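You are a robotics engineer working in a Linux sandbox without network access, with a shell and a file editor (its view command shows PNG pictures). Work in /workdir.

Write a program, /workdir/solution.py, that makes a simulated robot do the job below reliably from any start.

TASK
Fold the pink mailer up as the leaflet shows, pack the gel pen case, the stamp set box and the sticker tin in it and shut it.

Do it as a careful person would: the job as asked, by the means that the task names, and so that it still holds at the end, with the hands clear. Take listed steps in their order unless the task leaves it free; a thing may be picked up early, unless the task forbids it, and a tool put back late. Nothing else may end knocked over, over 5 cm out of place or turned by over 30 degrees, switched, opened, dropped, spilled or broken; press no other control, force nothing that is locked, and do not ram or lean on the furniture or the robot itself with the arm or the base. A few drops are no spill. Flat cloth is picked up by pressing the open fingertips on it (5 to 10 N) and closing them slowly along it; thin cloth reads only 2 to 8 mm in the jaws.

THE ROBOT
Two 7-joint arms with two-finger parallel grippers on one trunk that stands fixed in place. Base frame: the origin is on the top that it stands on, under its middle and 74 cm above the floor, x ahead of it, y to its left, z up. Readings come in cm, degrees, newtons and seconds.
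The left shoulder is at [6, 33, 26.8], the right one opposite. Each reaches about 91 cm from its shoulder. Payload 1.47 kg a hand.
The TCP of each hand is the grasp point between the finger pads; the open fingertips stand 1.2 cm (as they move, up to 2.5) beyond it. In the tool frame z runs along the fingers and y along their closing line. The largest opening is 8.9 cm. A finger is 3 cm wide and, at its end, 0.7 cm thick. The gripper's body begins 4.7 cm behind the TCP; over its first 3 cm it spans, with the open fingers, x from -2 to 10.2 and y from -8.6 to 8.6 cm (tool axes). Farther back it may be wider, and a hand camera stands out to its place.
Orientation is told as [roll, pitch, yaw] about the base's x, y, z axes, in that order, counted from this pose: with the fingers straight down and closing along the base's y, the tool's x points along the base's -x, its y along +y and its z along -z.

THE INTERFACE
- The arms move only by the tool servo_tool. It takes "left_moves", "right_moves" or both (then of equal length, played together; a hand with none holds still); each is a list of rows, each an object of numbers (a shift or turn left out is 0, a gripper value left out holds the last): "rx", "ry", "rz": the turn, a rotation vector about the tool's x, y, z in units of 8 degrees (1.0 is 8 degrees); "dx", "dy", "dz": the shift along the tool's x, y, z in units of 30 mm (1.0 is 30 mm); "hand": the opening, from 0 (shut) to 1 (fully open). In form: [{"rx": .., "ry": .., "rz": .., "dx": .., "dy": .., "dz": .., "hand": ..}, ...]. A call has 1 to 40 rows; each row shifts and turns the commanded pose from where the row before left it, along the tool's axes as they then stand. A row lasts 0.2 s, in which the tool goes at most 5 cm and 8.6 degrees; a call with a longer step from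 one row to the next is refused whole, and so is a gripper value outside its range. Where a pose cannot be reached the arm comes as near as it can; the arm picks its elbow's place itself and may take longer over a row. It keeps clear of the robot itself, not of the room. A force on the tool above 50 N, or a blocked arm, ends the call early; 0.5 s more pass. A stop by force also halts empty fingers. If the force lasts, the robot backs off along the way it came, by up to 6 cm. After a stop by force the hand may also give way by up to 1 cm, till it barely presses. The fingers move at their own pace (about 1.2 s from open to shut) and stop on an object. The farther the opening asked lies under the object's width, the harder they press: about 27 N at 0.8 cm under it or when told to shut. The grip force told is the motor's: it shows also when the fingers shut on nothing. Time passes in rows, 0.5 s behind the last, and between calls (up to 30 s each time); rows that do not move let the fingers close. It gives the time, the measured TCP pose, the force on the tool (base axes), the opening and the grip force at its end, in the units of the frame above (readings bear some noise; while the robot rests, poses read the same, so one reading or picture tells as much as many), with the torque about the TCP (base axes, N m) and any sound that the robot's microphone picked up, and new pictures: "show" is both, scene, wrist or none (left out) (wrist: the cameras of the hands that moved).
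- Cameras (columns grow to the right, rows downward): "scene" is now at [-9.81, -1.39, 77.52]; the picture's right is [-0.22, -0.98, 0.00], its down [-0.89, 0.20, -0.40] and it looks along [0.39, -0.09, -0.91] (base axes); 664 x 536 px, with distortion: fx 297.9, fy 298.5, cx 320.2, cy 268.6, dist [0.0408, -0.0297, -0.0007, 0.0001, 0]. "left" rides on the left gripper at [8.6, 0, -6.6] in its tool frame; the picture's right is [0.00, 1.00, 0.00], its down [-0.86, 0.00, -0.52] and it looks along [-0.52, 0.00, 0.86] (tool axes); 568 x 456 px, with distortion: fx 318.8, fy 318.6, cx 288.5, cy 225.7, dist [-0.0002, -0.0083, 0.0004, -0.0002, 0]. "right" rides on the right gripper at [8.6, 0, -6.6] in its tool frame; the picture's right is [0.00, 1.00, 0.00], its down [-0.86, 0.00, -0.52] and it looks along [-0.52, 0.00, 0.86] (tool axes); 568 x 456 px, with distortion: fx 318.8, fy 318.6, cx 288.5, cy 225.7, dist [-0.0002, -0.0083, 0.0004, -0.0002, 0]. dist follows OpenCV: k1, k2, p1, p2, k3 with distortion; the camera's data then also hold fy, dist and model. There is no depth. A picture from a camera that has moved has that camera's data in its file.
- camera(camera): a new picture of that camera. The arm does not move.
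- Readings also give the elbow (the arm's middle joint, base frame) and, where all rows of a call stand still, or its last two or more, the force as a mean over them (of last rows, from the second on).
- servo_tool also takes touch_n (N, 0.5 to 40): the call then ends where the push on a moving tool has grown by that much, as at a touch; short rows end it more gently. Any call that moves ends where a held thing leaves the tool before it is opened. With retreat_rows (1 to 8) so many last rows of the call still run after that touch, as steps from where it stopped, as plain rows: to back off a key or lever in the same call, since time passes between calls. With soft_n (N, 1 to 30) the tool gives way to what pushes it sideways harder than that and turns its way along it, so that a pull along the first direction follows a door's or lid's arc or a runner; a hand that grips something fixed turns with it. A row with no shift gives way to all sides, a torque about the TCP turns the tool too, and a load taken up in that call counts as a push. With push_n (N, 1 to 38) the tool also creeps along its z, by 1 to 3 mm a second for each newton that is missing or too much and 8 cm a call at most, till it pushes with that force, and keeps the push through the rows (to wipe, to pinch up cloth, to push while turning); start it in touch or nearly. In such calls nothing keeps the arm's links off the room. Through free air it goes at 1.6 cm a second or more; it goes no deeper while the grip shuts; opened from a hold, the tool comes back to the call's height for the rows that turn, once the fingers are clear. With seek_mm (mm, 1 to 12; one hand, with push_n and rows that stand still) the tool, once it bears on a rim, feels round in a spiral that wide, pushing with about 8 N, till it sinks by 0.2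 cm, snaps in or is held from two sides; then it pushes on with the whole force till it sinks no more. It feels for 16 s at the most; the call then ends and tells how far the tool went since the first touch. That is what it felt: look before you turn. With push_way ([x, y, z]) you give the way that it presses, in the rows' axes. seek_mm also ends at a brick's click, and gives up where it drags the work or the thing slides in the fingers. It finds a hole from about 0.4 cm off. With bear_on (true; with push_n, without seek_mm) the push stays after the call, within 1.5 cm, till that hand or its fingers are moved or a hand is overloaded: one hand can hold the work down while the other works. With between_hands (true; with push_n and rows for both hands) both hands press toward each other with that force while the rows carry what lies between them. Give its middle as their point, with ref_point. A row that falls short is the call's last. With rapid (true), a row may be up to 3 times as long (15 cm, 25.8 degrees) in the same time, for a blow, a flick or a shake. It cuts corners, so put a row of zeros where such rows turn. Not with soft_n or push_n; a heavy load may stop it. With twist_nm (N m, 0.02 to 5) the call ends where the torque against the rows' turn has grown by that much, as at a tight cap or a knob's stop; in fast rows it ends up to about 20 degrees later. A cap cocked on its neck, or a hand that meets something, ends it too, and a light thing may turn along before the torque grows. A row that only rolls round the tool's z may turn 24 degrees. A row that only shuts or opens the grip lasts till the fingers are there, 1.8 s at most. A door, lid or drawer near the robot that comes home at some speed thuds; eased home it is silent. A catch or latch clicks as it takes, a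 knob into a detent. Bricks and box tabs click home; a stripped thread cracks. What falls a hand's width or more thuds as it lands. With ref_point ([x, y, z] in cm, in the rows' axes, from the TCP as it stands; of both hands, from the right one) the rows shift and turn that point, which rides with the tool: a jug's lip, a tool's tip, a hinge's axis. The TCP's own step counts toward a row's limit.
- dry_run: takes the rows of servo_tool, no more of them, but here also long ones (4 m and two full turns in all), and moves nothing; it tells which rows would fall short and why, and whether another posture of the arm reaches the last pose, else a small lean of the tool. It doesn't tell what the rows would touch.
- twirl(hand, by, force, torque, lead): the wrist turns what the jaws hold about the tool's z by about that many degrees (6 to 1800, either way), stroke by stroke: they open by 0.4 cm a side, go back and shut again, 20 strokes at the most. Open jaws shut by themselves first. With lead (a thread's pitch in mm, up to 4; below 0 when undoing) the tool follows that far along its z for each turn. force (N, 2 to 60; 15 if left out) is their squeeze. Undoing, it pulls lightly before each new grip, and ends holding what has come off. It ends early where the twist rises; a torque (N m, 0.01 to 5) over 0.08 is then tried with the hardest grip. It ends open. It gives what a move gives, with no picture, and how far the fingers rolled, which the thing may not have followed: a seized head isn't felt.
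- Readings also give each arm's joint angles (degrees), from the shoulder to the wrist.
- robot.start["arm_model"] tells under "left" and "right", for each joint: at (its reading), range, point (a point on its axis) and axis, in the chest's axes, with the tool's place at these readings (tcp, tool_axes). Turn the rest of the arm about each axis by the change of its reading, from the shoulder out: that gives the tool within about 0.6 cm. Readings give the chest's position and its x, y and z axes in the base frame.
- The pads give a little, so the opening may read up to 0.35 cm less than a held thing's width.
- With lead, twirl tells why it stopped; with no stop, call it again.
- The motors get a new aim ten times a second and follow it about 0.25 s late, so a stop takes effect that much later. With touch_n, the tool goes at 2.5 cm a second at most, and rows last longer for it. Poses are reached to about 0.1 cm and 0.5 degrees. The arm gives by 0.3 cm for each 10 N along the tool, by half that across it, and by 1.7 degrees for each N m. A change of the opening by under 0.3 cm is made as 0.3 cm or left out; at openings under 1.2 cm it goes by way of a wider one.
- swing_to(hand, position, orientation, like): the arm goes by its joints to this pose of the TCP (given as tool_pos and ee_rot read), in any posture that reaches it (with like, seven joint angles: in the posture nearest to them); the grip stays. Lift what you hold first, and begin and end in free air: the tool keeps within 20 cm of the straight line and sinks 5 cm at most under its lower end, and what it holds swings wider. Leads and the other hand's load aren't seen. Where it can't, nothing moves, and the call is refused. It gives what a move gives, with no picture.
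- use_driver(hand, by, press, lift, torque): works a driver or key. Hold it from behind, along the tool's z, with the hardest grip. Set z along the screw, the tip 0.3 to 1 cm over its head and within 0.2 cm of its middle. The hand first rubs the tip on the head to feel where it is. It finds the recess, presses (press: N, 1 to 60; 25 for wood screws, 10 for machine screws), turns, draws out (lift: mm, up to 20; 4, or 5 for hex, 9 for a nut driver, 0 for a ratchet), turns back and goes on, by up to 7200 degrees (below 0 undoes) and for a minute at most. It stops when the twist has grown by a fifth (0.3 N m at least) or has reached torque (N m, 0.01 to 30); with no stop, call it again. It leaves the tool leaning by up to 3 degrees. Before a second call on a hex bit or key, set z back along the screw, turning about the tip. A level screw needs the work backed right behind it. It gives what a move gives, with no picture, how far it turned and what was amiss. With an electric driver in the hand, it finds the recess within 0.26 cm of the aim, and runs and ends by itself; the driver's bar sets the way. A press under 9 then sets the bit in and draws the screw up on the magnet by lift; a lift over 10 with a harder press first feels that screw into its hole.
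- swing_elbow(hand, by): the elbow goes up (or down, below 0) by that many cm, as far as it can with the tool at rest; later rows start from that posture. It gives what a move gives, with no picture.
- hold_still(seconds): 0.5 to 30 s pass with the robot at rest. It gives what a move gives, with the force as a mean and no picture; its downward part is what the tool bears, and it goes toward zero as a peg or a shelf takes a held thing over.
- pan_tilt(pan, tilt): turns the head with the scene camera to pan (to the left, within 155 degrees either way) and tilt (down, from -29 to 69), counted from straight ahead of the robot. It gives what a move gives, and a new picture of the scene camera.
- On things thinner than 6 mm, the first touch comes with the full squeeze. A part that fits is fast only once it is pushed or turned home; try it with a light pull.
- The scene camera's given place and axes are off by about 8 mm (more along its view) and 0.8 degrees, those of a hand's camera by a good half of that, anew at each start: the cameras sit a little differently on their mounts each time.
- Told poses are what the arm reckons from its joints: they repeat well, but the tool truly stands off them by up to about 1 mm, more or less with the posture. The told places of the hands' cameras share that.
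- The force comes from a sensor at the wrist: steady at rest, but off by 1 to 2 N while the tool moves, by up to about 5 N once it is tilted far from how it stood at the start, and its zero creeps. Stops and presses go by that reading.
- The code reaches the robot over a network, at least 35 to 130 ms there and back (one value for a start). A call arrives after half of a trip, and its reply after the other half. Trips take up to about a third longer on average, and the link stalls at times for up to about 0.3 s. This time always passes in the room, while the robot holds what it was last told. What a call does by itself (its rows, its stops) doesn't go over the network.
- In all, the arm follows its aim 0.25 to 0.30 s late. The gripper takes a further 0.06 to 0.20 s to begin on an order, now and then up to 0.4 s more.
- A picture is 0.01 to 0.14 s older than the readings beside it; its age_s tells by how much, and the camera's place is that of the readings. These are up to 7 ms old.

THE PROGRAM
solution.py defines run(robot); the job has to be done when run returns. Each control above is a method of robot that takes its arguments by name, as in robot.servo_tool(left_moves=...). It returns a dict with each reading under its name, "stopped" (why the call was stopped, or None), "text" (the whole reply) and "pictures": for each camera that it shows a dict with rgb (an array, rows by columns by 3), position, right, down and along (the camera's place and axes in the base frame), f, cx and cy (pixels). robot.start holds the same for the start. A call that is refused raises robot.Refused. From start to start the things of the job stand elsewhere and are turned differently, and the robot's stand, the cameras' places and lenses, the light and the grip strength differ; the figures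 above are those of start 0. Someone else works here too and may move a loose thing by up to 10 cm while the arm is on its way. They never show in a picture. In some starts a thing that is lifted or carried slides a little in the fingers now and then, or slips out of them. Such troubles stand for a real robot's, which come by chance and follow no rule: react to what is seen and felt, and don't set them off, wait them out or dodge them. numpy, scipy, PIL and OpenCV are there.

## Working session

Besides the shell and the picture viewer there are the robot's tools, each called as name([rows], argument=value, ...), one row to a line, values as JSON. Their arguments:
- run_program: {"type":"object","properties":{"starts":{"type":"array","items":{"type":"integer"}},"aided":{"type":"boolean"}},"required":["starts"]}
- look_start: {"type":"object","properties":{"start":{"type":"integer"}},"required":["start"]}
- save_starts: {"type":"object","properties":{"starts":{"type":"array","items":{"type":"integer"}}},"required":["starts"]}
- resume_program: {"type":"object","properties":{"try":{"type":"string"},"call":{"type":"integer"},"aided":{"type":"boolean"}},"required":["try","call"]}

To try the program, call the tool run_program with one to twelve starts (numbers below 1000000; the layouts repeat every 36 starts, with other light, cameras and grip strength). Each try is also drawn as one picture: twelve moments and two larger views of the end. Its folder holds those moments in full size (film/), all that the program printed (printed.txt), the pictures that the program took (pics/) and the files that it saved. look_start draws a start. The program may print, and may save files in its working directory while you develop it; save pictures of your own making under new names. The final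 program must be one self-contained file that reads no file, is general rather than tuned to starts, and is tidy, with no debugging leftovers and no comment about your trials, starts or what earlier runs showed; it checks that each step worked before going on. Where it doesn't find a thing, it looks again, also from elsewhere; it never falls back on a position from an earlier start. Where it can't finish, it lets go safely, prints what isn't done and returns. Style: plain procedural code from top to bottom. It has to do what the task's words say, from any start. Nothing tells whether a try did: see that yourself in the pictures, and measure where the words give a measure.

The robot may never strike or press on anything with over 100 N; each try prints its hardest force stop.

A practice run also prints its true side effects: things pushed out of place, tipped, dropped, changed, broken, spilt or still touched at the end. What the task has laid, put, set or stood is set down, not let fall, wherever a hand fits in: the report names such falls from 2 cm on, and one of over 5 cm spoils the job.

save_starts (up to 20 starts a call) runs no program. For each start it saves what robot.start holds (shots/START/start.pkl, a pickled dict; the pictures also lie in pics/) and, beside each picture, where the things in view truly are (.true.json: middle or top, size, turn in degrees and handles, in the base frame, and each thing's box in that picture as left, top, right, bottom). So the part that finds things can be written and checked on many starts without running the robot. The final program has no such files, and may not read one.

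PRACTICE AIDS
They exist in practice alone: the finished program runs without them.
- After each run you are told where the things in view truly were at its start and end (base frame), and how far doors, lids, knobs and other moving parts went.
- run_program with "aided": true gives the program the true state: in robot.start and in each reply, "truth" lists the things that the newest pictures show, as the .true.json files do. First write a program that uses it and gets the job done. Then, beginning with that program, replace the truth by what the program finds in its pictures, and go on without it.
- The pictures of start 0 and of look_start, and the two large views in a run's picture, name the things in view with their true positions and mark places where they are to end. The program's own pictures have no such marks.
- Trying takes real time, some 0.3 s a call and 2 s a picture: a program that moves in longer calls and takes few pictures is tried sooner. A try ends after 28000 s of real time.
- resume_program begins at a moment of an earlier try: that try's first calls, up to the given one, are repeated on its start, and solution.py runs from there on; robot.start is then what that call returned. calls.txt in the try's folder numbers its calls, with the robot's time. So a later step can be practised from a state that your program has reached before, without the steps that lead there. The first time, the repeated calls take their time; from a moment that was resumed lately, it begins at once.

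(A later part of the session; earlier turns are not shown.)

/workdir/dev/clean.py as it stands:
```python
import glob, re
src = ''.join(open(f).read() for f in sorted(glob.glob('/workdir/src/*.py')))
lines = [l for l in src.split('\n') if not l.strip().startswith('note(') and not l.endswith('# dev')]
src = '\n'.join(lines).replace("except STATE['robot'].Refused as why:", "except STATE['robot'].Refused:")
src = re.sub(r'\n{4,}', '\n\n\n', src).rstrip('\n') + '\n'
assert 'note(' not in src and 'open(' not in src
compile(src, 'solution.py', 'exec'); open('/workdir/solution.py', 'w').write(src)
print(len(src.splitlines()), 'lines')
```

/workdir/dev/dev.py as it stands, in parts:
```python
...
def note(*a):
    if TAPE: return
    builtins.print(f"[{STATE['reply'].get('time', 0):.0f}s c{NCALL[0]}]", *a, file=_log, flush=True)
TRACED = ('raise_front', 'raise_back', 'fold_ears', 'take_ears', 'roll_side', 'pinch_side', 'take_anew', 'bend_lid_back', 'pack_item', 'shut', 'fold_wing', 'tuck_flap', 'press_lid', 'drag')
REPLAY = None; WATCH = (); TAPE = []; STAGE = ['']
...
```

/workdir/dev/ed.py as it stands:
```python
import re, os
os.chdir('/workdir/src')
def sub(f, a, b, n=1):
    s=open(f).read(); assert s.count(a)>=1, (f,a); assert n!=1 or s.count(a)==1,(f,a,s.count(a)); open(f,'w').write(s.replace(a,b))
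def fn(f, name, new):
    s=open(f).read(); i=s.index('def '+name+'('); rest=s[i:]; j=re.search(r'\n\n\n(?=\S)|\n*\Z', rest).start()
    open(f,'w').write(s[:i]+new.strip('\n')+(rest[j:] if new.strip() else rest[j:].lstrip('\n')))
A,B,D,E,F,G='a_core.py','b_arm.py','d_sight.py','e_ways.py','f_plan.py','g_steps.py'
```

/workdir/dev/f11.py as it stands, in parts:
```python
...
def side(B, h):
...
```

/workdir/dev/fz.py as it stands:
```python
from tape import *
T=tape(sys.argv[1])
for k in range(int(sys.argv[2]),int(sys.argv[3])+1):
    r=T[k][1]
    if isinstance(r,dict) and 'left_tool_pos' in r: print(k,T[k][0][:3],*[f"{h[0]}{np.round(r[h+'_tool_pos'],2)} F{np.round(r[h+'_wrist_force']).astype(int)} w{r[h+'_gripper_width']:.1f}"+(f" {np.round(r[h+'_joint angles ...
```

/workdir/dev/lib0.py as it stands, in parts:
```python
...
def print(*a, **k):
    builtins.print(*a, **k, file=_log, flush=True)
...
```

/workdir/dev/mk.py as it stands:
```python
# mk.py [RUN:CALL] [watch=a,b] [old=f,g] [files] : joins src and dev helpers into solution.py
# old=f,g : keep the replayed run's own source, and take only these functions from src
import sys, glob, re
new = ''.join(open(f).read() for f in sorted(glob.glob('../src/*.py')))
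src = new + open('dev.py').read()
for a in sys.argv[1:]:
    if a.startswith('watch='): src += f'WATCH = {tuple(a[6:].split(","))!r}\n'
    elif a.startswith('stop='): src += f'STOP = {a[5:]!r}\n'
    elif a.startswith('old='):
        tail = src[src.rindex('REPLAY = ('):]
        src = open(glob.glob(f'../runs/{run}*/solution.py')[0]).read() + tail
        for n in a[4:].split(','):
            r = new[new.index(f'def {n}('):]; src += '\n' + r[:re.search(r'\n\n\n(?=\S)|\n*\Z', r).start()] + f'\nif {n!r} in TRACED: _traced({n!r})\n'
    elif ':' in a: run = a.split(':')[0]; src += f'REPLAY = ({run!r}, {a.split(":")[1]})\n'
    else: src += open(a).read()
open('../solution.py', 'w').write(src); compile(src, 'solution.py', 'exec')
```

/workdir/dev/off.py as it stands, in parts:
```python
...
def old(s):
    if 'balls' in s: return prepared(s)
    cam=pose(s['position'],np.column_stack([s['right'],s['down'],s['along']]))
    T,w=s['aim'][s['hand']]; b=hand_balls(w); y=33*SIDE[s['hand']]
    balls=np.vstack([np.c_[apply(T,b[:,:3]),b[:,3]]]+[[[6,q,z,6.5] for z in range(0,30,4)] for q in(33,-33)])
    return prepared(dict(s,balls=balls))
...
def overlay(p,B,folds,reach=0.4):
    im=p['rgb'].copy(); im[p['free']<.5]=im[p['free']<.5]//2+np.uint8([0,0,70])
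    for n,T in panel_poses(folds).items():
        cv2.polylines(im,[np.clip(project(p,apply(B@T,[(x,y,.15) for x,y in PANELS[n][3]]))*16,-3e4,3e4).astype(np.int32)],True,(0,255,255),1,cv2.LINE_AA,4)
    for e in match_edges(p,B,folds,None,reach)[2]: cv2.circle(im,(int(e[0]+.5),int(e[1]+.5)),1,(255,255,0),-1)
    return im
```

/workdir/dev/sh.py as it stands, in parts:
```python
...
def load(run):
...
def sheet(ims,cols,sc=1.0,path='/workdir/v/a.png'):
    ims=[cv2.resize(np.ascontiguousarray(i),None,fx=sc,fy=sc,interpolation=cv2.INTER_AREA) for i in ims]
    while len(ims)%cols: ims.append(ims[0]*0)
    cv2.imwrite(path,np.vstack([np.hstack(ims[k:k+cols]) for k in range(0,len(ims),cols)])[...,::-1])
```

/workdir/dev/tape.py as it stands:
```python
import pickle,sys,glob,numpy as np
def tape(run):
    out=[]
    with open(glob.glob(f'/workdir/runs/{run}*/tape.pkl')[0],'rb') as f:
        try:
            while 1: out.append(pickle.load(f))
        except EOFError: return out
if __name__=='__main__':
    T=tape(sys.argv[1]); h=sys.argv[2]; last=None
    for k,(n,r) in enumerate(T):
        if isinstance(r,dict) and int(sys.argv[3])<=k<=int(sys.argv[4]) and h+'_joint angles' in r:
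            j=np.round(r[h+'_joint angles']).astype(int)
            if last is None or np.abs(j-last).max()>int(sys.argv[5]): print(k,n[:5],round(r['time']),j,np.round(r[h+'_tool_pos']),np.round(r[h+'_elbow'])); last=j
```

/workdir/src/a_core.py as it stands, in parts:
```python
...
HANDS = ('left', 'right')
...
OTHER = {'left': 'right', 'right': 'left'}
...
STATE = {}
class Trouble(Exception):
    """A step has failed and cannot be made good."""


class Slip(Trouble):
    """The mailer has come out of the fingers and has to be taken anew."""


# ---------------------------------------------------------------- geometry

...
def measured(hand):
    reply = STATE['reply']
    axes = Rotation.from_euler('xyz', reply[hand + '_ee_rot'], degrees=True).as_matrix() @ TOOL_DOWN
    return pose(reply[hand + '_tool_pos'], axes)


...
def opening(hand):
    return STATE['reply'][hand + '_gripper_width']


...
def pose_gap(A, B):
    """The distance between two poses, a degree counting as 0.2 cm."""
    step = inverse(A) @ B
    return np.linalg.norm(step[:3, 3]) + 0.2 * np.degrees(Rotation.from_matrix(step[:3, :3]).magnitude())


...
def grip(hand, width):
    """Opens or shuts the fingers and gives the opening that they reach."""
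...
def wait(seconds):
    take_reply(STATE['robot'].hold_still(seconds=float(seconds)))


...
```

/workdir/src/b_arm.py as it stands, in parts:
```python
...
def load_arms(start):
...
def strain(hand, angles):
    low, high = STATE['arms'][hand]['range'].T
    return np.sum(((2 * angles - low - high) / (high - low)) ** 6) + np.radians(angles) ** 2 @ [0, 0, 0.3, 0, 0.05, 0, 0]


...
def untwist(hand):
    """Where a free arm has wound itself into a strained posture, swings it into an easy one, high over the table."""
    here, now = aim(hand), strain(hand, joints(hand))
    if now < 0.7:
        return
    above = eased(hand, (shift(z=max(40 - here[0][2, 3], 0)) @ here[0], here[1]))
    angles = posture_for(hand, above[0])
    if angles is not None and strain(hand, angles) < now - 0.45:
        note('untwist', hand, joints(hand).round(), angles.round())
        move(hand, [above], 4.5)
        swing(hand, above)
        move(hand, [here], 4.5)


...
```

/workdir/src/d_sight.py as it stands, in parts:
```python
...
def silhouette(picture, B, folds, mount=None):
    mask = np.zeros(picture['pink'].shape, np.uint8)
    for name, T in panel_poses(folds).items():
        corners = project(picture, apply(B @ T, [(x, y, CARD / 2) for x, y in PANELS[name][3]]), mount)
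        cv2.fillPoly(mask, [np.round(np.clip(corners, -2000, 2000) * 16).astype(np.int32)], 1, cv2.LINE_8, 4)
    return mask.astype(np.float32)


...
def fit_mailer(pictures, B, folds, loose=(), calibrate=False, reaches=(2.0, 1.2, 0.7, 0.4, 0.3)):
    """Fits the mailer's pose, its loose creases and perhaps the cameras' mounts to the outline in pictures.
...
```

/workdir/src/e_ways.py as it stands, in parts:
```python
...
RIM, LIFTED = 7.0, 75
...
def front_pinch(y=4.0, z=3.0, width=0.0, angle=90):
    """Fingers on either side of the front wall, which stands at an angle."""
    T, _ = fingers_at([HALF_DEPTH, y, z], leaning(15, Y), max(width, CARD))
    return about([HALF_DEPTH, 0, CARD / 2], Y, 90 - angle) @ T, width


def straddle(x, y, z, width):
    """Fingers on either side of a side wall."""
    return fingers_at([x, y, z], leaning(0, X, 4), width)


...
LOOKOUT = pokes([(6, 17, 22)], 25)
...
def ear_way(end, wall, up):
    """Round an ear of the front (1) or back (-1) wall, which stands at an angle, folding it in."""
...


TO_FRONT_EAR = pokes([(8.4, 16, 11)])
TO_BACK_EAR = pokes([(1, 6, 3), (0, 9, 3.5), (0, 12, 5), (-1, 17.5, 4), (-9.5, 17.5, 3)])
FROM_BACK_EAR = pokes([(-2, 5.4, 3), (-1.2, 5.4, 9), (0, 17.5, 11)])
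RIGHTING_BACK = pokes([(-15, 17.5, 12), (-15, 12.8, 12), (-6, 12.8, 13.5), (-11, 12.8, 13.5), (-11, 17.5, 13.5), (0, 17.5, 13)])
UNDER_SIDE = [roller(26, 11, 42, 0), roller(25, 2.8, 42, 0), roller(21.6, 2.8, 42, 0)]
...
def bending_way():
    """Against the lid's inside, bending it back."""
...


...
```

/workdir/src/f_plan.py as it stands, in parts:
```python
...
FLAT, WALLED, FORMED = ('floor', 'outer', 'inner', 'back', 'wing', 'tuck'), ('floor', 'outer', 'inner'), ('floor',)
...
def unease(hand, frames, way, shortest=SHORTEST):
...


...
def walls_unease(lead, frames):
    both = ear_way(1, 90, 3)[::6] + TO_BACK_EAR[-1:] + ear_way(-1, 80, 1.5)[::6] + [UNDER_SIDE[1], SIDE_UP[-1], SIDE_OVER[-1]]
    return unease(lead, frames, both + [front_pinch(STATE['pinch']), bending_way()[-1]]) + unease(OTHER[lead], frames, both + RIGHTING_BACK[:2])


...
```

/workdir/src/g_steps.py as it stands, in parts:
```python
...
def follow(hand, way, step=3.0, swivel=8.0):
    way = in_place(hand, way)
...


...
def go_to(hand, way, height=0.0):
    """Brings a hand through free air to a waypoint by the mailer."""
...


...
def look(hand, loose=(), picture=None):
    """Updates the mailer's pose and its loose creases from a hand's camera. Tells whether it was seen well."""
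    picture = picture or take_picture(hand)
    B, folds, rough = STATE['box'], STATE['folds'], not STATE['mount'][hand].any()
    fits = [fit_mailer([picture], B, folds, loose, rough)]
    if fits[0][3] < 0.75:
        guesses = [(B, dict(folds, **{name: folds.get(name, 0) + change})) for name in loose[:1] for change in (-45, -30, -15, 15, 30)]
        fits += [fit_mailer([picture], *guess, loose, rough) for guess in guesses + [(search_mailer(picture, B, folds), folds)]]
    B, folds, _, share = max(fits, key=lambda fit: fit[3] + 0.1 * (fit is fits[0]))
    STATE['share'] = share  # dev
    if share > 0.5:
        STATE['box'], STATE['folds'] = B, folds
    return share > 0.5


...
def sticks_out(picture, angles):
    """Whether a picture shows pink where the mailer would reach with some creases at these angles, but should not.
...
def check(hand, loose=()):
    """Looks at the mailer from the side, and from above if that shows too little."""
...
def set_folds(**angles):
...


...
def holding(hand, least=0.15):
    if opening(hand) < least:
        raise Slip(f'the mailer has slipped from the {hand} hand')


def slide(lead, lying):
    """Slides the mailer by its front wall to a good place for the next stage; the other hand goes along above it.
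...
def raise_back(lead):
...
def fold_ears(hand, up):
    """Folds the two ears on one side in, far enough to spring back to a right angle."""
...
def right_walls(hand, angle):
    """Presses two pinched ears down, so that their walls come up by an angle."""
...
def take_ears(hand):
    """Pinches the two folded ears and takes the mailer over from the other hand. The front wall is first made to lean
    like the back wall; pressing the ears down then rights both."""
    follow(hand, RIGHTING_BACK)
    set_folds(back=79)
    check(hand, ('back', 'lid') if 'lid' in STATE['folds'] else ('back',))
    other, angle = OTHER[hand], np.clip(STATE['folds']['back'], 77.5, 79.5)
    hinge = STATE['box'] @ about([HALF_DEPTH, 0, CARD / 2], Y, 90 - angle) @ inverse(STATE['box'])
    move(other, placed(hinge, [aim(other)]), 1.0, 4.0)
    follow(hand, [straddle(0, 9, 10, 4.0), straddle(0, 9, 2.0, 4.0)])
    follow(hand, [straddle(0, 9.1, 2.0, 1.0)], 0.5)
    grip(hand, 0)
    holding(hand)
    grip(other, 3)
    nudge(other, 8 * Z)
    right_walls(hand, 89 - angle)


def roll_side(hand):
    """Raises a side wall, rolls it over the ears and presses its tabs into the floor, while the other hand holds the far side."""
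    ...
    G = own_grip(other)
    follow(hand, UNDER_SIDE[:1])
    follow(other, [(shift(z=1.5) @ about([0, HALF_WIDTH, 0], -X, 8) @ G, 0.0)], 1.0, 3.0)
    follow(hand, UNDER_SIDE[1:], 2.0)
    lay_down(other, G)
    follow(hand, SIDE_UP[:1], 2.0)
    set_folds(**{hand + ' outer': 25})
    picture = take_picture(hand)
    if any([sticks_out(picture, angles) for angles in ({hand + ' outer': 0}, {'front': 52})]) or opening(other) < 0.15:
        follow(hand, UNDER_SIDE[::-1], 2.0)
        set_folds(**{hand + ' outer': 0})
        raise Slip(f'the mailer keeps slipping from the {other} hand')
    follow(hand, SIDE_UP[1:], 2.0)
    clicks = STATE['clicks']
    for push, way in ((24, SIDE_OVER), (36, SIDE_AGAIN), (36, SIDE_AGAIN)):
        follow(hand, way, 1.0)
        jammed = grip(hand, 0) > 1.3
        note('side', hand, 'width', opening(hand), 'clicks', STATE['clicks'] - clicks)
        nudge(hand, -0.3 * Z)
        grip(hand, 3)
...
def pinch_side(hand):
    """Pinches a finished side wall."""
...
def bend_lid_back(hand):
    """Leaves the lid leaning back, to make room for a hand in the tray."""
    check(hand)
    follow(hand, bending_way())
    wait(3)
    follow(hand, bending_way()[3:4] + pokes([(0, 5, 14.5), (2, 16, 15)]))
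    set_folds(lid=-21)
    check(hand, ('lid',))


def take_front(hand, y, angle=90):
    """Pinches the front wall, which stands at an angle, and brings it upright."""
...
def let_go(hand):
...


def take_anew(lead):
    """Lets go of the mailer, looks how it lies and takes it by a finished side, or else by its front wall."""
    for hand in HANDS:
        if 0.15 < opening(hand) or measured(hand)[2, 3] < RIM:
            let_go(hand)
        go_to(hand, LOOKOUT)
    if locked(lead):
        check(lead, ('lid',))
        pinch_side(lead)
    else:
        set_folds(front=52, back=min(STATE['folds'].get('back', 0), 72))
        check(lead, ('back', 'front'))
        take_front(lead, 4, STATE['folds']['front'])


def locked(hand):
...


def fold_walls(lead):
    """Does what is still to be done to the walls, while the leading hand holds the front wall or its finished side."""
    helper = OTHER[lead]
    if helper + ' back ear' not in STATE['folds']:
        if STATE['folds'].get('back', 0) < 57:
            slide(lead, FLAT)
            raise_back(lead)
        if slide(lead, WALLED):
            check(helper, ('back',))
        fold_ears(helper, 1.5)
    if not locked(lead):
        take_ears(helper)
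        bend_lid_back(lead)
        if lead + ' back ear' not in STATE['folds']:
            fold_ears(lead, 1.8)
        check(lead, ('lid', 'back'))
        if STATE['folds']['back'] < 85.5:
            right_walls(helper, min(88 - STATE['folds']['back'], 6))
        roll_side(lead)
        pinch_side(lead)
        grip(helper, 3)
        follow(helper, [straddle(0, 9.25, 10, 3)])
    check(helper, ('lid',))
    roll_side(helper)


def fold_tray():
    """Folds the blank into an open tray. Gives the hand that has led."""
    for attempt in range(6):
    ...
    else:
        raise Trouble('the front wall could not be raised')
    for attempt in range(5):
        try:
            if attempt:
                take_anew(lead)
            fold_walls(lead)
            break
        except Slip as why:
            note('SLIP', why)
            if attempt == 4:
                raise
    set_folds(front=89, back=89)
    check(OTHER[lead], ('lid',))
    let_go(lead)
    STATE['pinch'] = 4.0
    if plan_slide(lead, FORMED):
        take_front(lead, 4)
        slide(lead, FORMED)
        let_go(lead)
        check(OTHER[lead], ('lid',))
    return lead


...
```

```bash
cd /workdir/dev; cat > g3.py <<'E'
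from off import *
ims=[]
for run in sys.argv[1:]:
    for s in load(run):
        if s['tag'].startswith('roll_side'):
            STATE['mount']=s['mount']; p=old(s); B,F=s['box'],s['guess']
            r=fit_mailer([p],B,F,(s['hand']+' outer','front'))
            sil=silhouette(p,B,F)*p['free']; 
            inside=np.mean(p['pink'][sil>0]>0.12)
            print(run,s['call'],'share %.2f'%r[3],'gap %.1f'%pose_gap(B,r[0]),{k:round(r[1][k]) for k in (s['hand']+' outer','front')},'pink inside %.2f'%inside,'true',{k:round(v) for k,v in s['folds'].items() if k in (s['hand']+' outer','front','back')})
            ims.append(overlay(p,B,F))
sheet(ims[:12])
E
python3 g3.py 103_start444 103_start439 101_start436 103_start440 103_start441 103_start442 103_start445 103_start446 102_start436; cat sh.py
```

```text
103_start444 131 share 0.24 gap 3.1 {'right outer': 18, 'front': 71} pink inside 0.87 true {'back': 89, 'front': 52}
103_start439 149 share 0.19 gap 1.1 {'right outer': 25, 'front': 78} pink inside 0.86 true {'front': 50, 'back': 72, 'right outer': 0}
103_start439 202 share 0.57 gap 1.1 {'right outer': 23, 'front': 91} pink inside 0.93 true {'front': 91, 'back': 88, 'right outer': 2}
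103_start440 121 share 0.61 gap 0.4 {'right outer': 29, 'front': 86} pink inside 0.84 true {'front': 86, 'back': 84, 'right outer': 23}
103_start440 149 share 0.64 gap 0.2 {'left outer': 27, 'front': 86} pink inside 0.82 true {'front': 87, 'back': 87, 'left outer': 23}
103_start441 113 share 0.64 gap 0.3 {'right outer': 29, 'front': 87} pink inside 0.83 true {'front': 86, 'back': 85, 'right outer': 24}
103_start441 141 share 0.68 gap 0.2 {'left outer': 27, 'front': 87} pink inside 0.89 true {'front': 86, 'back': 87, 'left outer': 24}
103_start442 124 share 0.62 gap 0.3 {'right outer': 29, 'front': 89} pink inside 0.82 true {'front': 88, 'back': 88, 'right outer': 24}
103_start442 153 share 0.60 gap 0.1 {'left outer': 29, 'front': 89} pink inside 0.78 true {'front': 88, 'back': 88, 'left outer': 24}
103_start445 120 share 0.61 gap 0.5 {'right outer': 29, 'front': 87} pink inside 0.86 true {'front': 87, 'back': 87, 'right outer': 24}
103_start445 148 share 0.65 gap 0.4 {'left outer': 28, 'front': 88} pink inside 0.88 true {'front': 87, 'back': 87, 'left outer': 24}
103_start446 122 share 0.64 gap 0.8 {'left outer': 28, 'front': 86} pink inside 0.82 true {'front': 87, 'back': 85, 'left outer': 24}
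103_start446 150 share 0.61 gap 0.6 {'right outer': 27, 'front': 89} pink inside 0.87 true {'front': 87, 'back': 87, 'right outer': 23}
102_start436 141 share 0.09 gap 1.5 {'right outer': 31, 'front': 70} pink inside 0.93 true {'right outer': 0, 'front': 57, 'back': 72}
102_start436 203 share 0.62 gap 0.1 {'right outer': 29, 'front': 88} pink inside 0.81 true {'front': 89, 'back': 86, 'right outer': 23}
102_start436 231 share 0.65 gap 0.2 {'left outer': 29, 'front': 89} pink inside 0.89 true {'front': 89, 'left outer': 24, 'back': 87}
import pickle, cv2, numpy as np, glob
def load(run):
    out=[]
    for d in sorted(glob.glob(f'/workdir/runs/{run}*')):
        try:
            with open(d+'/shots.pkl','rb') as f:
                while 1:
                    s=pickle.load(f); s['rgb']=cv2.imdecode(np.frombuffer(s['png'],np.uint8),1); s['run']=d.split('/')[-1]; out.append(s)
        except (EOFError,FileNotFoundError): pass
    return out
def sheet(ims,cols,sc=1.0,path='/workdir/v/a.png'):
    ims=[cv2.resize(np.ascontiguousarray(i),None,fx=sc,fy=sc,interpolation=cv2.INTER_AREA) for i in ims]
    while len(ims)%cols: ims.append(ims[0]*0)
    cv2.imwrite(path,np.vstack([np.hstack(ims[k:k+cols]) for k in range(0,len(ims),cols)])[...,::-1])Traceback (most recent call last):
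  File "/workdir/dev/g3.py", line 12, in <module>
    sheet(ims[:12])
    ~~~~~^^^^^^^^^^
TypeError: sheet() missing 1 required positional argument: 'cols'
```

View /workdir/v/a.png

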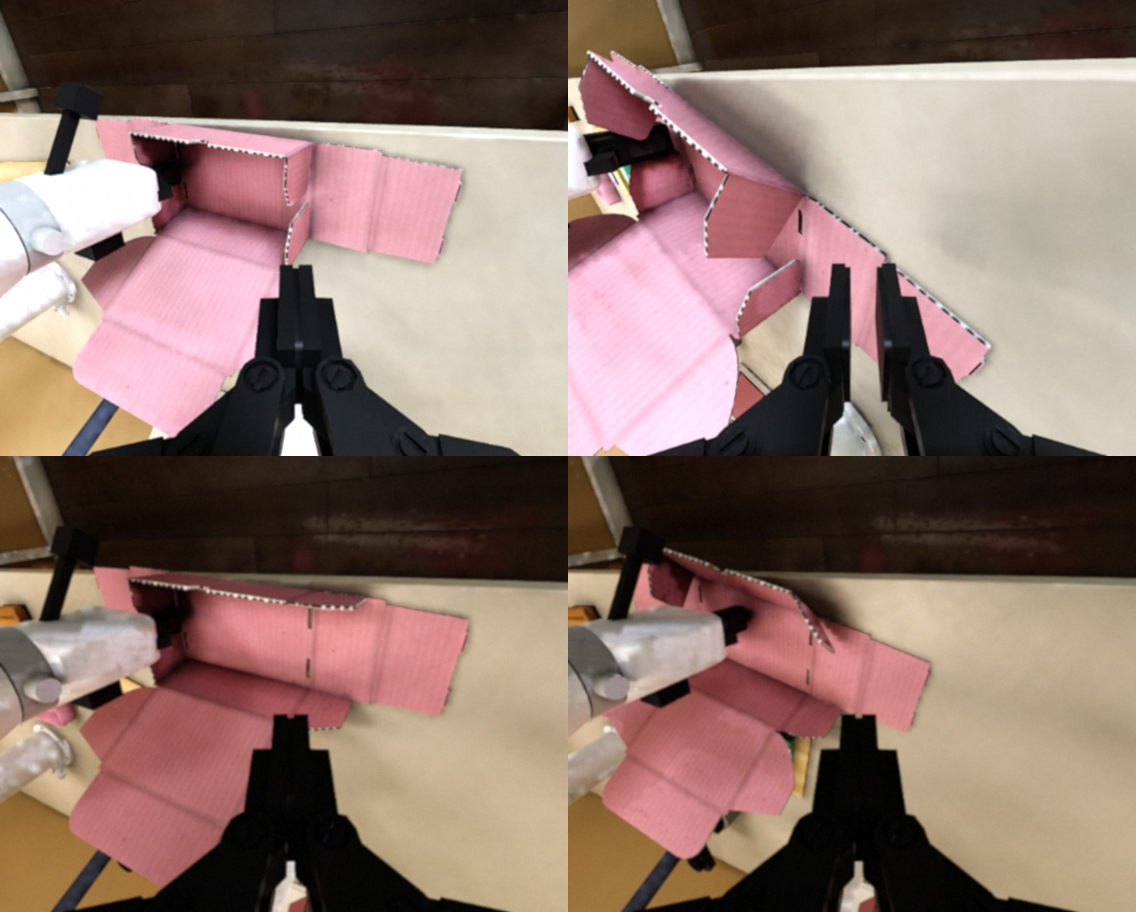

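```bash
cd /workdir/dev; cat ../runs/09[0-9]*/log.txt ../runs/10[0-3]*/log.txt | grep -o 'look . [a-zA-Z]* 0\.[0-6][0-9].*' | sort -k4 | cut -c1-150; grep -n 'untwist\|==\|short' ../runs/103_start438/log.txt | cut -c1-250; python3 fz.py 103_start438 70 92 right | cut -c1-170
```

```text
look r BAD 0.33 moved(0.0 0.0 0) lid=-25 back=88 | true (-2.8 8.7 z0.2 y-9 t0) front=50 back=73 rfe=38 lid=-18 rbe=0
look r ok 0.53 moved(-2.8 3.2 -14) lid=-21 back=81 | true (-1.3 5.4 z0.2 y4 t0) front=50 back=73 rfe=38 lid=-18 rbe=0
look l ok 0.55 moved(-0.2 0.1 -1) | true (0.2 0.2 z0.2 y0 t0) rt=86 lt=83
look l ok 0.59 moved(-0.1 0.2 0) | true (0.3 -0.1 z0.2 y-0 t0)
look r ok 0.61 moved(0.2 -0.0 -0) | true (0.1 0.2 z0.2 y-1 t0)
look l ok 0.62 moved(-0.2 -0.3 1) | true (0.4 0.1 z0.2 y-0 t0)
look r ok 0.63 moved(-1.2 5.7 4) back=75 front=51 | true (-0.1 -0.3 z0.2 y0 t0) rfe=38 front=50
look l ok 0.64 moved(0.1 -0.1 -1) | true (0.2 0.1 z0.2 y-1 t0)
look r ok 0.64 moved(0.1 -0.2 0) | true (0.2 0.3 z0.2 y-0 t0) rt=84 ri=95
look r ok 0.65 moved(0.3 -0.0 1) | true (0.1 -0.1 z0.2 y-0 t0) rt=82 ri=97
look r ok 0.66 moved(-0.1 -0.0 -1) | true (0.1 -0.1 z0.2 y0 t0) rt=82 ri=97
look r ok 0.66 moved(-0.1 0.0 0) | true (0.2 0.3 z0.2 y-0 t0)
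look r ok 0.66 moved(-0.1 0.2 -0) | true (0.1 -0.3 z0.2 y-0 t0) rt=86
look r ok 0.66 moved(-0.2 -0.1 -1) | true (0.1 -0.0 z0.2 y1 t0) rt=83
look r ok 0.66 moved(-0.3 0.0 -0) | true (0.0 -0.3 z0.2 y-0 t0) rt=86
look r ok 0.68 moved(-0.1 -0.1 0) | true (0.1 -0.2 z0.2 y-0 t0) rt=86
look r ok 0.68 moved(0.3 -0.7 -1) | true (0.2 0.2 z0.2 y0 t0) rt=85 ri=94
look r ok 0.69 moved(0.5 1.1 -0) | true (0.1 0.2 z0.2 y1 t0)
5:[37s c17] == drag
12:[62s c27] == raise_front left
18:[109s c51] == raise_back left
28:[159s c77] == fold_ears right
29:[177s c82] == take_ears right
30:[179s c83] short: right 13.6 [175.8 -28.  -94.4 163.6  24.3 -43.7  49.1] ['right hand out of reach, approached as far as the arm can: row 8 (row 8: joint 1 at its end (1 is at the shoulder); short by 0.7 cm and 0.0 degrees)', "right joints allow a
70 ser l[42.23 18.45  6.83] F[ 0 -1  2] w0.3 r[44.88 -4.24 26.16] F[0 0 0] w0.0 [ 98 -13 -67 121  14  55  14]
71 ser l[42.49 18.5   5.3 ] F[ 0 -1  2] w0.3 r[44.88 -4.25 26.15] F[ 0  0 -1] w0.0 [ 98 -12 -67 121  14  55  14]
72 ser l[42.49 18.51  5.29] F[0 0 0] w0.3 r[4.616e+01 4.000e-02 2.412e+01] F[ 0  0 -1] w0.0 [103  11 -77 115  40  61  -2]
74 ser l[42.48 18.51  5.32] F[1 0 1] w0.3 r[46.15 -0.11 24.1 ] F[0 0 0] w0.0 [104  10 -77 115  40  60  -1]
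75 ser l[38.3  25.96  5.28] F[ 0 -1  3] w0.3 r[36.03  7.   24.17] F[0 0 0] w0.0 [ 98 -12 -47 132   7  35  54]
76 ser l[38.29 25.96  5.28] F[0 0 3] w0.3 r[36.09  7.04 24.17] F[0 0 0] w0.0 [ 98 -12 -47 131   7  35  53]
78 ser l[38.31 25.96  5.27] F[1 1 2] w0.3 r[34.47 18.45  4.63] F[-1  0  0] w0.0 [ 175  -79 -102  128   41  -42  -20]
79 hol l[38.29 25.93  5.26] F[1 0 3] w0.3 r[34.46 18.44  4.63] F[-1  0  0] w0.0 [ 175  -79 -102  128   41  -42  -20]
80 ser l[38.26 25.91  5.28] F[0 1 1] w0.3 r[29.49 17.57  4.14] F[0 0 0] w0.0 [ 175 -104  -91  131   40  -62  -38]
81 hol l[38.29 25.92  5.3 ] F[0 1 1] w0.3 r[29.46 17.54  4.11] F[0 0 0] w0.0 [ 175 -104  -91  131   40  -62  -38]
82 ser l[38.29 25.89  5.29] F[1 0 2] w0.3 r[31.15  4.83 12.99] F[0 0 0] w0.0 [150 -94 -78 151  62 -60 -43]
83 ser l[38.29 25.91  5.29] F[1 0 1] w0.3 r[17.01 11.09 14.04] F[ 0  0 -1] w0.0 [176 -28 -94 164  24 -44  49]
84 ser l[38.27 25.9   5.29] F[ 1 -1  0] w2.8 r[17.02 11.12 14.  ] F[0 0 0] w0.0 [176 -28 -94 164  24 -44  49]
85 ser l[38.13 25.9  23.99] F[0 0 0] w2.8 r[17.02 11.12 14.  ] F[0 0 0] w0.0 [176 -28 -94 164  24 -44  49]
86 ser l[38.16 25.88 23.98] F[0 0 0] w2.8 r[17.06 11.03 24.06] F[0 0 0] w0.0 [120 -24 -30 158  59 -18  30]Traceback (most recent call last):
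  File "/workdir/dev/fz.py", line 4, in <module>
    r=T[k][1]
      ~^^^
IndexError: list index out of range
```

```bash
cd /workdir/dev; grep -h 'elbow' ../runs/0[5-9]*/log.txt | grep -v 'joints allow' | cut -c1-200 | tail -8; cat > g4.py <<'E'
from off import *
from tape import tape
for d in sorted(glob.glob('/workdir/runs/100*')+glob.glob('/workdir/runs/103*')):
    T=tape(d[14:]); load_arms(T[0][1]); out=[]
    for s in load(d[14:]):
        r=T[s['call']][1]; h=s['hand']; q=np.array(r[h+'_joint angles']); st=strain(h,q)
        if st>0.22 and 'survey' not in s['tag']: out.append(f"{s['tag'].split('<')[0][:9]}:{h[0]}{q[2]:.0f}/{st:.1f}")
    print(d[14:],' '.join(out))
E
python3 g4.py; grep -h untwist ../runs/10[03]*/log.txt | cut -c1-140
```

```text
[124s c53] elbow lifted right [-167.   39.  167.  150.   18.   70.  -11.]
[46s c21] elbow lifted left [ 43. -54.  12. 164.  15.  45.  79.]
[43s c20] elbow lifted left [-172.   54.  170.  160.   17.   70.    6.]
[84s c42] elbow lifted left [-175.   81.  166.  169.    8.   80.   28.]
[163s c81] elbow lifted right [-76. -64.  74. 116. -95. -94. 176.]
[55s c21] elbow lifted left [ 43. -54.  12. 164.  15.  45.  80.]
[256s c106] elbow right 45 [15.11, -11.61, 45.4] [ 80.   51.1 -92.4 174.3  87.5 103.3 -85.5] None
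[261s c110] elbow right 45 [14.9, -11.49, 45.41] [ 80.5  51.2 -92.6 174.4  87.6 103.3 -85.2] None
[158s c85] untwist left [ 152.  -22. -111.  109.    0.   48.   32.] [32.  8.  1. 85. 23. 76. 24.]
[181s c93] untwist left [ 175.  -31. -117.  101.  -25.   42.   79.] [47. 15.  0. 79. 12. 65. 59.]
[126s c67] untwist left [  55.   55.  -66.   61. -106.  -91.  176.] [29.  8.  0. 85. 23. 78. 20.]
[89s c46] untwist left [-96. -24. 129.  99.  46.  56.  20.] [40. 15.  1. 77. 18. 70. 42.]
[135s c70] untwist left [ 164.  -39. -107.  100.  -28.   48.   66.] [40. 15.  1. 77. 18. 70. 42.]
[125s c65] untwist left [ 154.  -24. -112.  108.   -1.   49.   33.] [32.  9.  1. 83. 23. 76. 24.]
[127s c64] untwist left [-116.  -53.  109.   71. -106.  -89.  176.] [32.  4.  0. 90. 23. 75. 25.]
[352s c188] untwist right [-102.   38.  131.  139.  -30.   70.  -39.] [ 21. -23.  -1. 111.  -0.  92. -65.]
[130s c64] untwist left [ 141.  -15. -104.  116.    9.   48.   26.] [30.  2.  0. 92. 23. 75. 24.]
[525s c279] untwist right [  66.   38. -114.  124.   46.  100.  -66.] [-33. -12.  -1. 102.  20. 104. -33.]
[120s c66] untwist right [ 146.  -18. -108.  113.    6.   48.   28.] [31.  4.  0. 90. 23. 75. 23.]Traceback (most recent call last):
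  File "/workdir/dev/g4.py", line 6, in <module>
    r=T[s['call']][1]; h=s['hand']; q=np.array(r[h+'_joint angles']); st=strain(h,q)
                                               ~^^^^^^^^^^^^^^^^^^^
KeyError: 'left_joint angles'
```

```bash
cd /workdir/dev; sed -i "s/r=T\[s\['call'\]\]\[1\];/r=next(T[k][1] for k in range(s['call'],0,-1) if isinstance(T[k][1],dict) and 'left_joint angles' in T[k][1]);/" g4.py; python3 g4.py
```

```text
100_start415 calibrate:r-16/0.3 spot_item:r-31/0.3 spot_item:r-38/0.4 spot_item:l12/0.2 spot_item:l11/0.3 spot_item:l8/0.3 spot_item:l8/0.3 fold_wing:r-33/0.3 press_lid:r-55/0.4
100_start419 calibrate:r-21/0.3 calibrate:l52/0.2 calibrate:l45/0.3 spot_item:l-19/0.5 spot_item:l-23/0.9
100_start426 look_flat:r-11/0.2 calibrate:r-36/0.3 spot_item:r11/0.9 spot_item:r14/1.1 spot_item:r17/0.6 spot_item:r20/0.8 spot_item:r58/0.4 spot_item:r76/0.8
100_start433 spot_item:l24/0.5 spot_item:l30/0.9
100_start434 calibrate:l35/0.4 raise_bac:l-68/0.5 fold_tray:l-55/0.3 fold_tray:l-52/0.3 fold_tray:l-64/0.4 spot_item:l-13/0.7 spot_item:l-17/1.1
100_start436 calibrate:r-32/0.2 raise_bac:l-68/0.5 fold_tray:l-66/0.5 fold_tray:l-55/0.3
100_start437 calibrate:r-32/0.3 calibrate:l64/0.4 calibrate:l58/0.3 spot_item:l22/0.5 spot_item:l28/0.7
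100_start438 look_flat:l53/0.6 look_flat:l53/0.6
103_start438 calibrate:l-5/0.4 look_flat:l63/0.7 look_flat:l63/0.7 raise_bac:r-77/0.6 fold_wall:r-47/0.2
103_start439 calibrate:r-25/0.6 look_flat:r-51/0.2 look_flat:r-51/0.2 bend_lid_:r-50/0.2 fold_wall:r-50/0.2 fold_wall:r-48/0.2 roll_side:r-56/0.3 bend_lid_:r-54/0.3 bend_lid_:r-51/0.3 fold_wall:r-50/0.2 roll_side:r-103/1.1
103_start440 calibrate:r-17/0.3 look_flat:r31/0.2 look_flat:r31/0.2 spot_item:r77/0.6 spot_item:r64/0.4 put:r51/0.3 spot_item:r62/0.4 spot_item:r55/0.3 put:r54/0.3 spot_item:r137/2.0 spot_item:r139/2.1 put:r54/0.3 shut:r46/0.2
103_start441 raise_bac:l-61/0.4 take_ears:l-50/0.3 fold_wall:l-47/0.2 roll_side:l-43/0.3 fold_tray:l-59/0.4 spot_item:l-55/0.6 spot_item:l-71/0.9 spot_item:r44/0.3 spot_item:r50/0.3
103_start442 calibrate:r-23/0.2 look_flat:r51/0.5 look_flat:r51/0.5 put:r131/1.8 spot_item:l-5/0.4 spot_item:l-5/0.7 put:l21/0.5 fold_wing:l36/0.3 press_lid:r-52/0.3
103_start444 calibrate:r-34/0.2 calibrate:r-26/0.3 look_flat:r38/0.4 look_flat:r38/0.4
103_start445 look_flat:r35/0.4 look_flat:r35/0.4 raise_bac:l-51/0.3 bend_lid_:r-62/0.6 bend_lid_:r-66/0.5 fold_wall:r-66/0.5 roll_side:r-92/1.1 roll_side:l-36/0.4 fold_tray:l-62/0.4 spot_item:r-56/1.0 spot_item:r-49/0.8 spot_item:r-77/1.3 spot_item:r-96/1.9 put:r-45/0.6 spot_item:r-58/0.7 spot_item:r-48/0.6 spot_item:r-89/1.4 spot_item:r-105/2.2 put:r-40/0.5 shut:r-50/0.2 fold_wing:l-73/0.6 fold_wing:l-11/0.2 fold_wing:r-51/0.2 fold_wing:r-113/1.3
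103_start446 spot_item:l-13/0.3 spot_item:l31/0.5 spot_item:l38/0.7
```

```bash
cd /workdir/dev; cp -r ../src ../src_bak_1010; cat > /tmp/e.py <<'E'
exec(open('/workdir/dev/ed.py').read())
sub(A,'''

class Slip(Trouble):
    """The mailer has come out of the fingers and has to be taken anew."""
''','')
sub(A,'"""A step has failed and cannot be made good."""','"""A step has failed."""')
sub(B,'if now < 0.7:','if now < 0.2:')
sub(B,'< now - 0.45:','< 0.8 * now - 0.1:')
sub(G,"raise Slip(f'the mailer has slipped","raise Trouble(f'the mailer has slipped")
sub(G,'''    if share > 0.5:
        STATE['box'], STATE['folds'] = B, folds
    return share > 0.5''','''    seen = share > (0.5 if pose_gap(B, STATE['box']) < 3 else 0.6)
    if seen:
        STATE['box'], STATE['folds'] = B, folds
    return seen''')
fn(G,'fold_ears','''def fold_ears(hand):
    """Folds the two ears on one side in, far enough to spring back to a right angle."""
    if hand + ' back ear' in STATE['folds']:
        return
    back = STATE['folds']['back']
    for way in (TO_FRONT_EAR + ear_way(1, 90, 3), TO_BACK_EAR + ear_way(-1, min(back + 3, 90), np.interp(back, [68, 86], [1.5, 1.8]))):
        follow(hand, way)
        holding(OTHER[hand])
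        wait(3)
    follow(hand, FROM_BACK_EAR)
    set_folds(**{hand + ' front ear': 92, hand + ' back ear': 92})


def check_back(hand):
    check(hand, ('back', 'lid') if 'lid' in STATE['folds'] else ('back',))''')
sub(G,'''    follow(hand, RIGHTING_BACK)
    set_folds(back=79)
    check(hand, ('back', 'lid') if 'lid' in STATE['folds'] else ('back',))
    other,''','''    other,''')
sub(G,'''    if any([sticks_out(picture, angles) for angles in ({hand + ' outer': 0}, {'front': 52})]) or opening(other) < 0.15:
        follow(hand, UNDER_SIDE[::-1], 2.0)
        set_folds(**{hand + ' outer': 0})
        raise Slip(f'the mailer keeps slipping from the {other} hand')''','''    share = fit_mailer([picture], STATE['box'], STATE['folds'], (hand + ' outer',))[3]
    note('  side share', round(share, 2))
    if share < 0.4 or any([sticks_out(picture, angles) for angles in ({hand + ' outer': 0}, {'front': 52})]) or opening(other) < 0.15:
        follow(hand, UNDER_SIDE[::-1], 2.0)
        set_folds(**{hand + ' outer': 0})
        raise Trouble(f'the mailer has slipped from the {other} hand')''')
sub(G,'''    check(hand)
    follow(hand, bending_way())''','''    check(hand)
    follow(hand, bending_way())''')
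sub(G,'''    set_folds(lid=-21)
    check(hand, ('lid',))''','''    set_folds(lid=-21, back=85)
    check(hand, ('lid', 'back'))''')
fn(G,'take_anew','''def take_anew(lead):
    """Lets go of the mailer, looks how it lies and takes it by a finished side, or else by its front wall."""
    helper = OTHER[lead]
    for hand in HANDS:
        if 0.15 < opening(hand) or measured(hand)[2, 3] < RIM:
            let_go(hand)
        go_to(hand, LOOKOUT)
    if locked(helper):
        check(helper, ('lid',))
        pinch_side(helper)
    else:
        set_folds(front=52, back=min(STATE['folds'].get('back', 0), 72))
        check(lead, ('back', 'front'))
        take_front(lead, 4, STATE['folds']['front'])''')
fn(G,'fold_walls','''def fold_walls(lead):
    """Does what is still to be done to the walls. The hands take turns: one holds the mailer while the other works on its side."""
    helper = OTHER[lead]
    if not locked(helper):
        if STATE['folds'].get('back', 0) < 57:
            slide(lead, FLAT)
            raise_back(lead)
        if slide(lead, WALLED):
            check_back(helper)
        fold_ears(helper)
        follow(helper, RIGHTING_BACK)
        set_folds(back=79)
        check_back(helper)
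        take_front(helper, max(4, 6.5 - STATE['pinch']))
        let_go(lead)
        check_back(lead)
        fold_ears(lead)
        check_back(lead)
        take_ears(lead)
        bend_lid_back(helper)
        if STATE['folds']['back'] < 86.5:
            right_walls(lead, min(88 - STATE['folds']['back'], 6))
        roll_side(helper)
        pinch_side(helper)
        grip(lead, 3)
        follow(lead, [straddle(0, 9.25, 10, 3)])
    check(lead, ('lid',))
    roll_side(lead)''')
sub(G,'''        except Slip as why:
            note('SLIP', why)''','''        except Trouble as why:
            note('TROUBLE anew', why)''')
sub(G,'''    check(OTHER[lead], ('lid',))
    let_go(lead)
    STATE['pinch'] = 4.0''','''    check(lead, ('lid',))
    let_go(OTHER[lead])
    STATE['pinch'] = 4.0''')
sub(F,'''    return unease(lead, frames, both + [front_pinch(STATE['pinch']), bending_way()[-1]]) + unease(OTHER[lead], frames, both + RIGHTING_BACK[:2])''',
'''    return (unease(lead, frames, both + [front_pinch(STATE['pinch'])])
            + unease(OTHER[lead], frames, both + RIGHTING_BACK[:2] + [front_pinch(), bending_way()[-1]]))''')
E
python3 /tmp/e.py; grep -n Slip ../src/*; sed -i "s/except STATE\['robot'\].Refused:\")/except STATE['robot'].Refused:\").replace('except Trouble as why:', 'except Trouble:')/" clean.py; cat clean.py | sed -n 4p; sed -i "s/'take_anew', 'bend/'take_anew', 'take_front', 'bend/" dev.py; python3 mk.py
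```

```text
src = '\n'.join(lines).replace("except STATE['robot'].Refused as why:", "except STATE['robot'].Refused:").replace('except Trouble as why:', 'except Trouble:')
```

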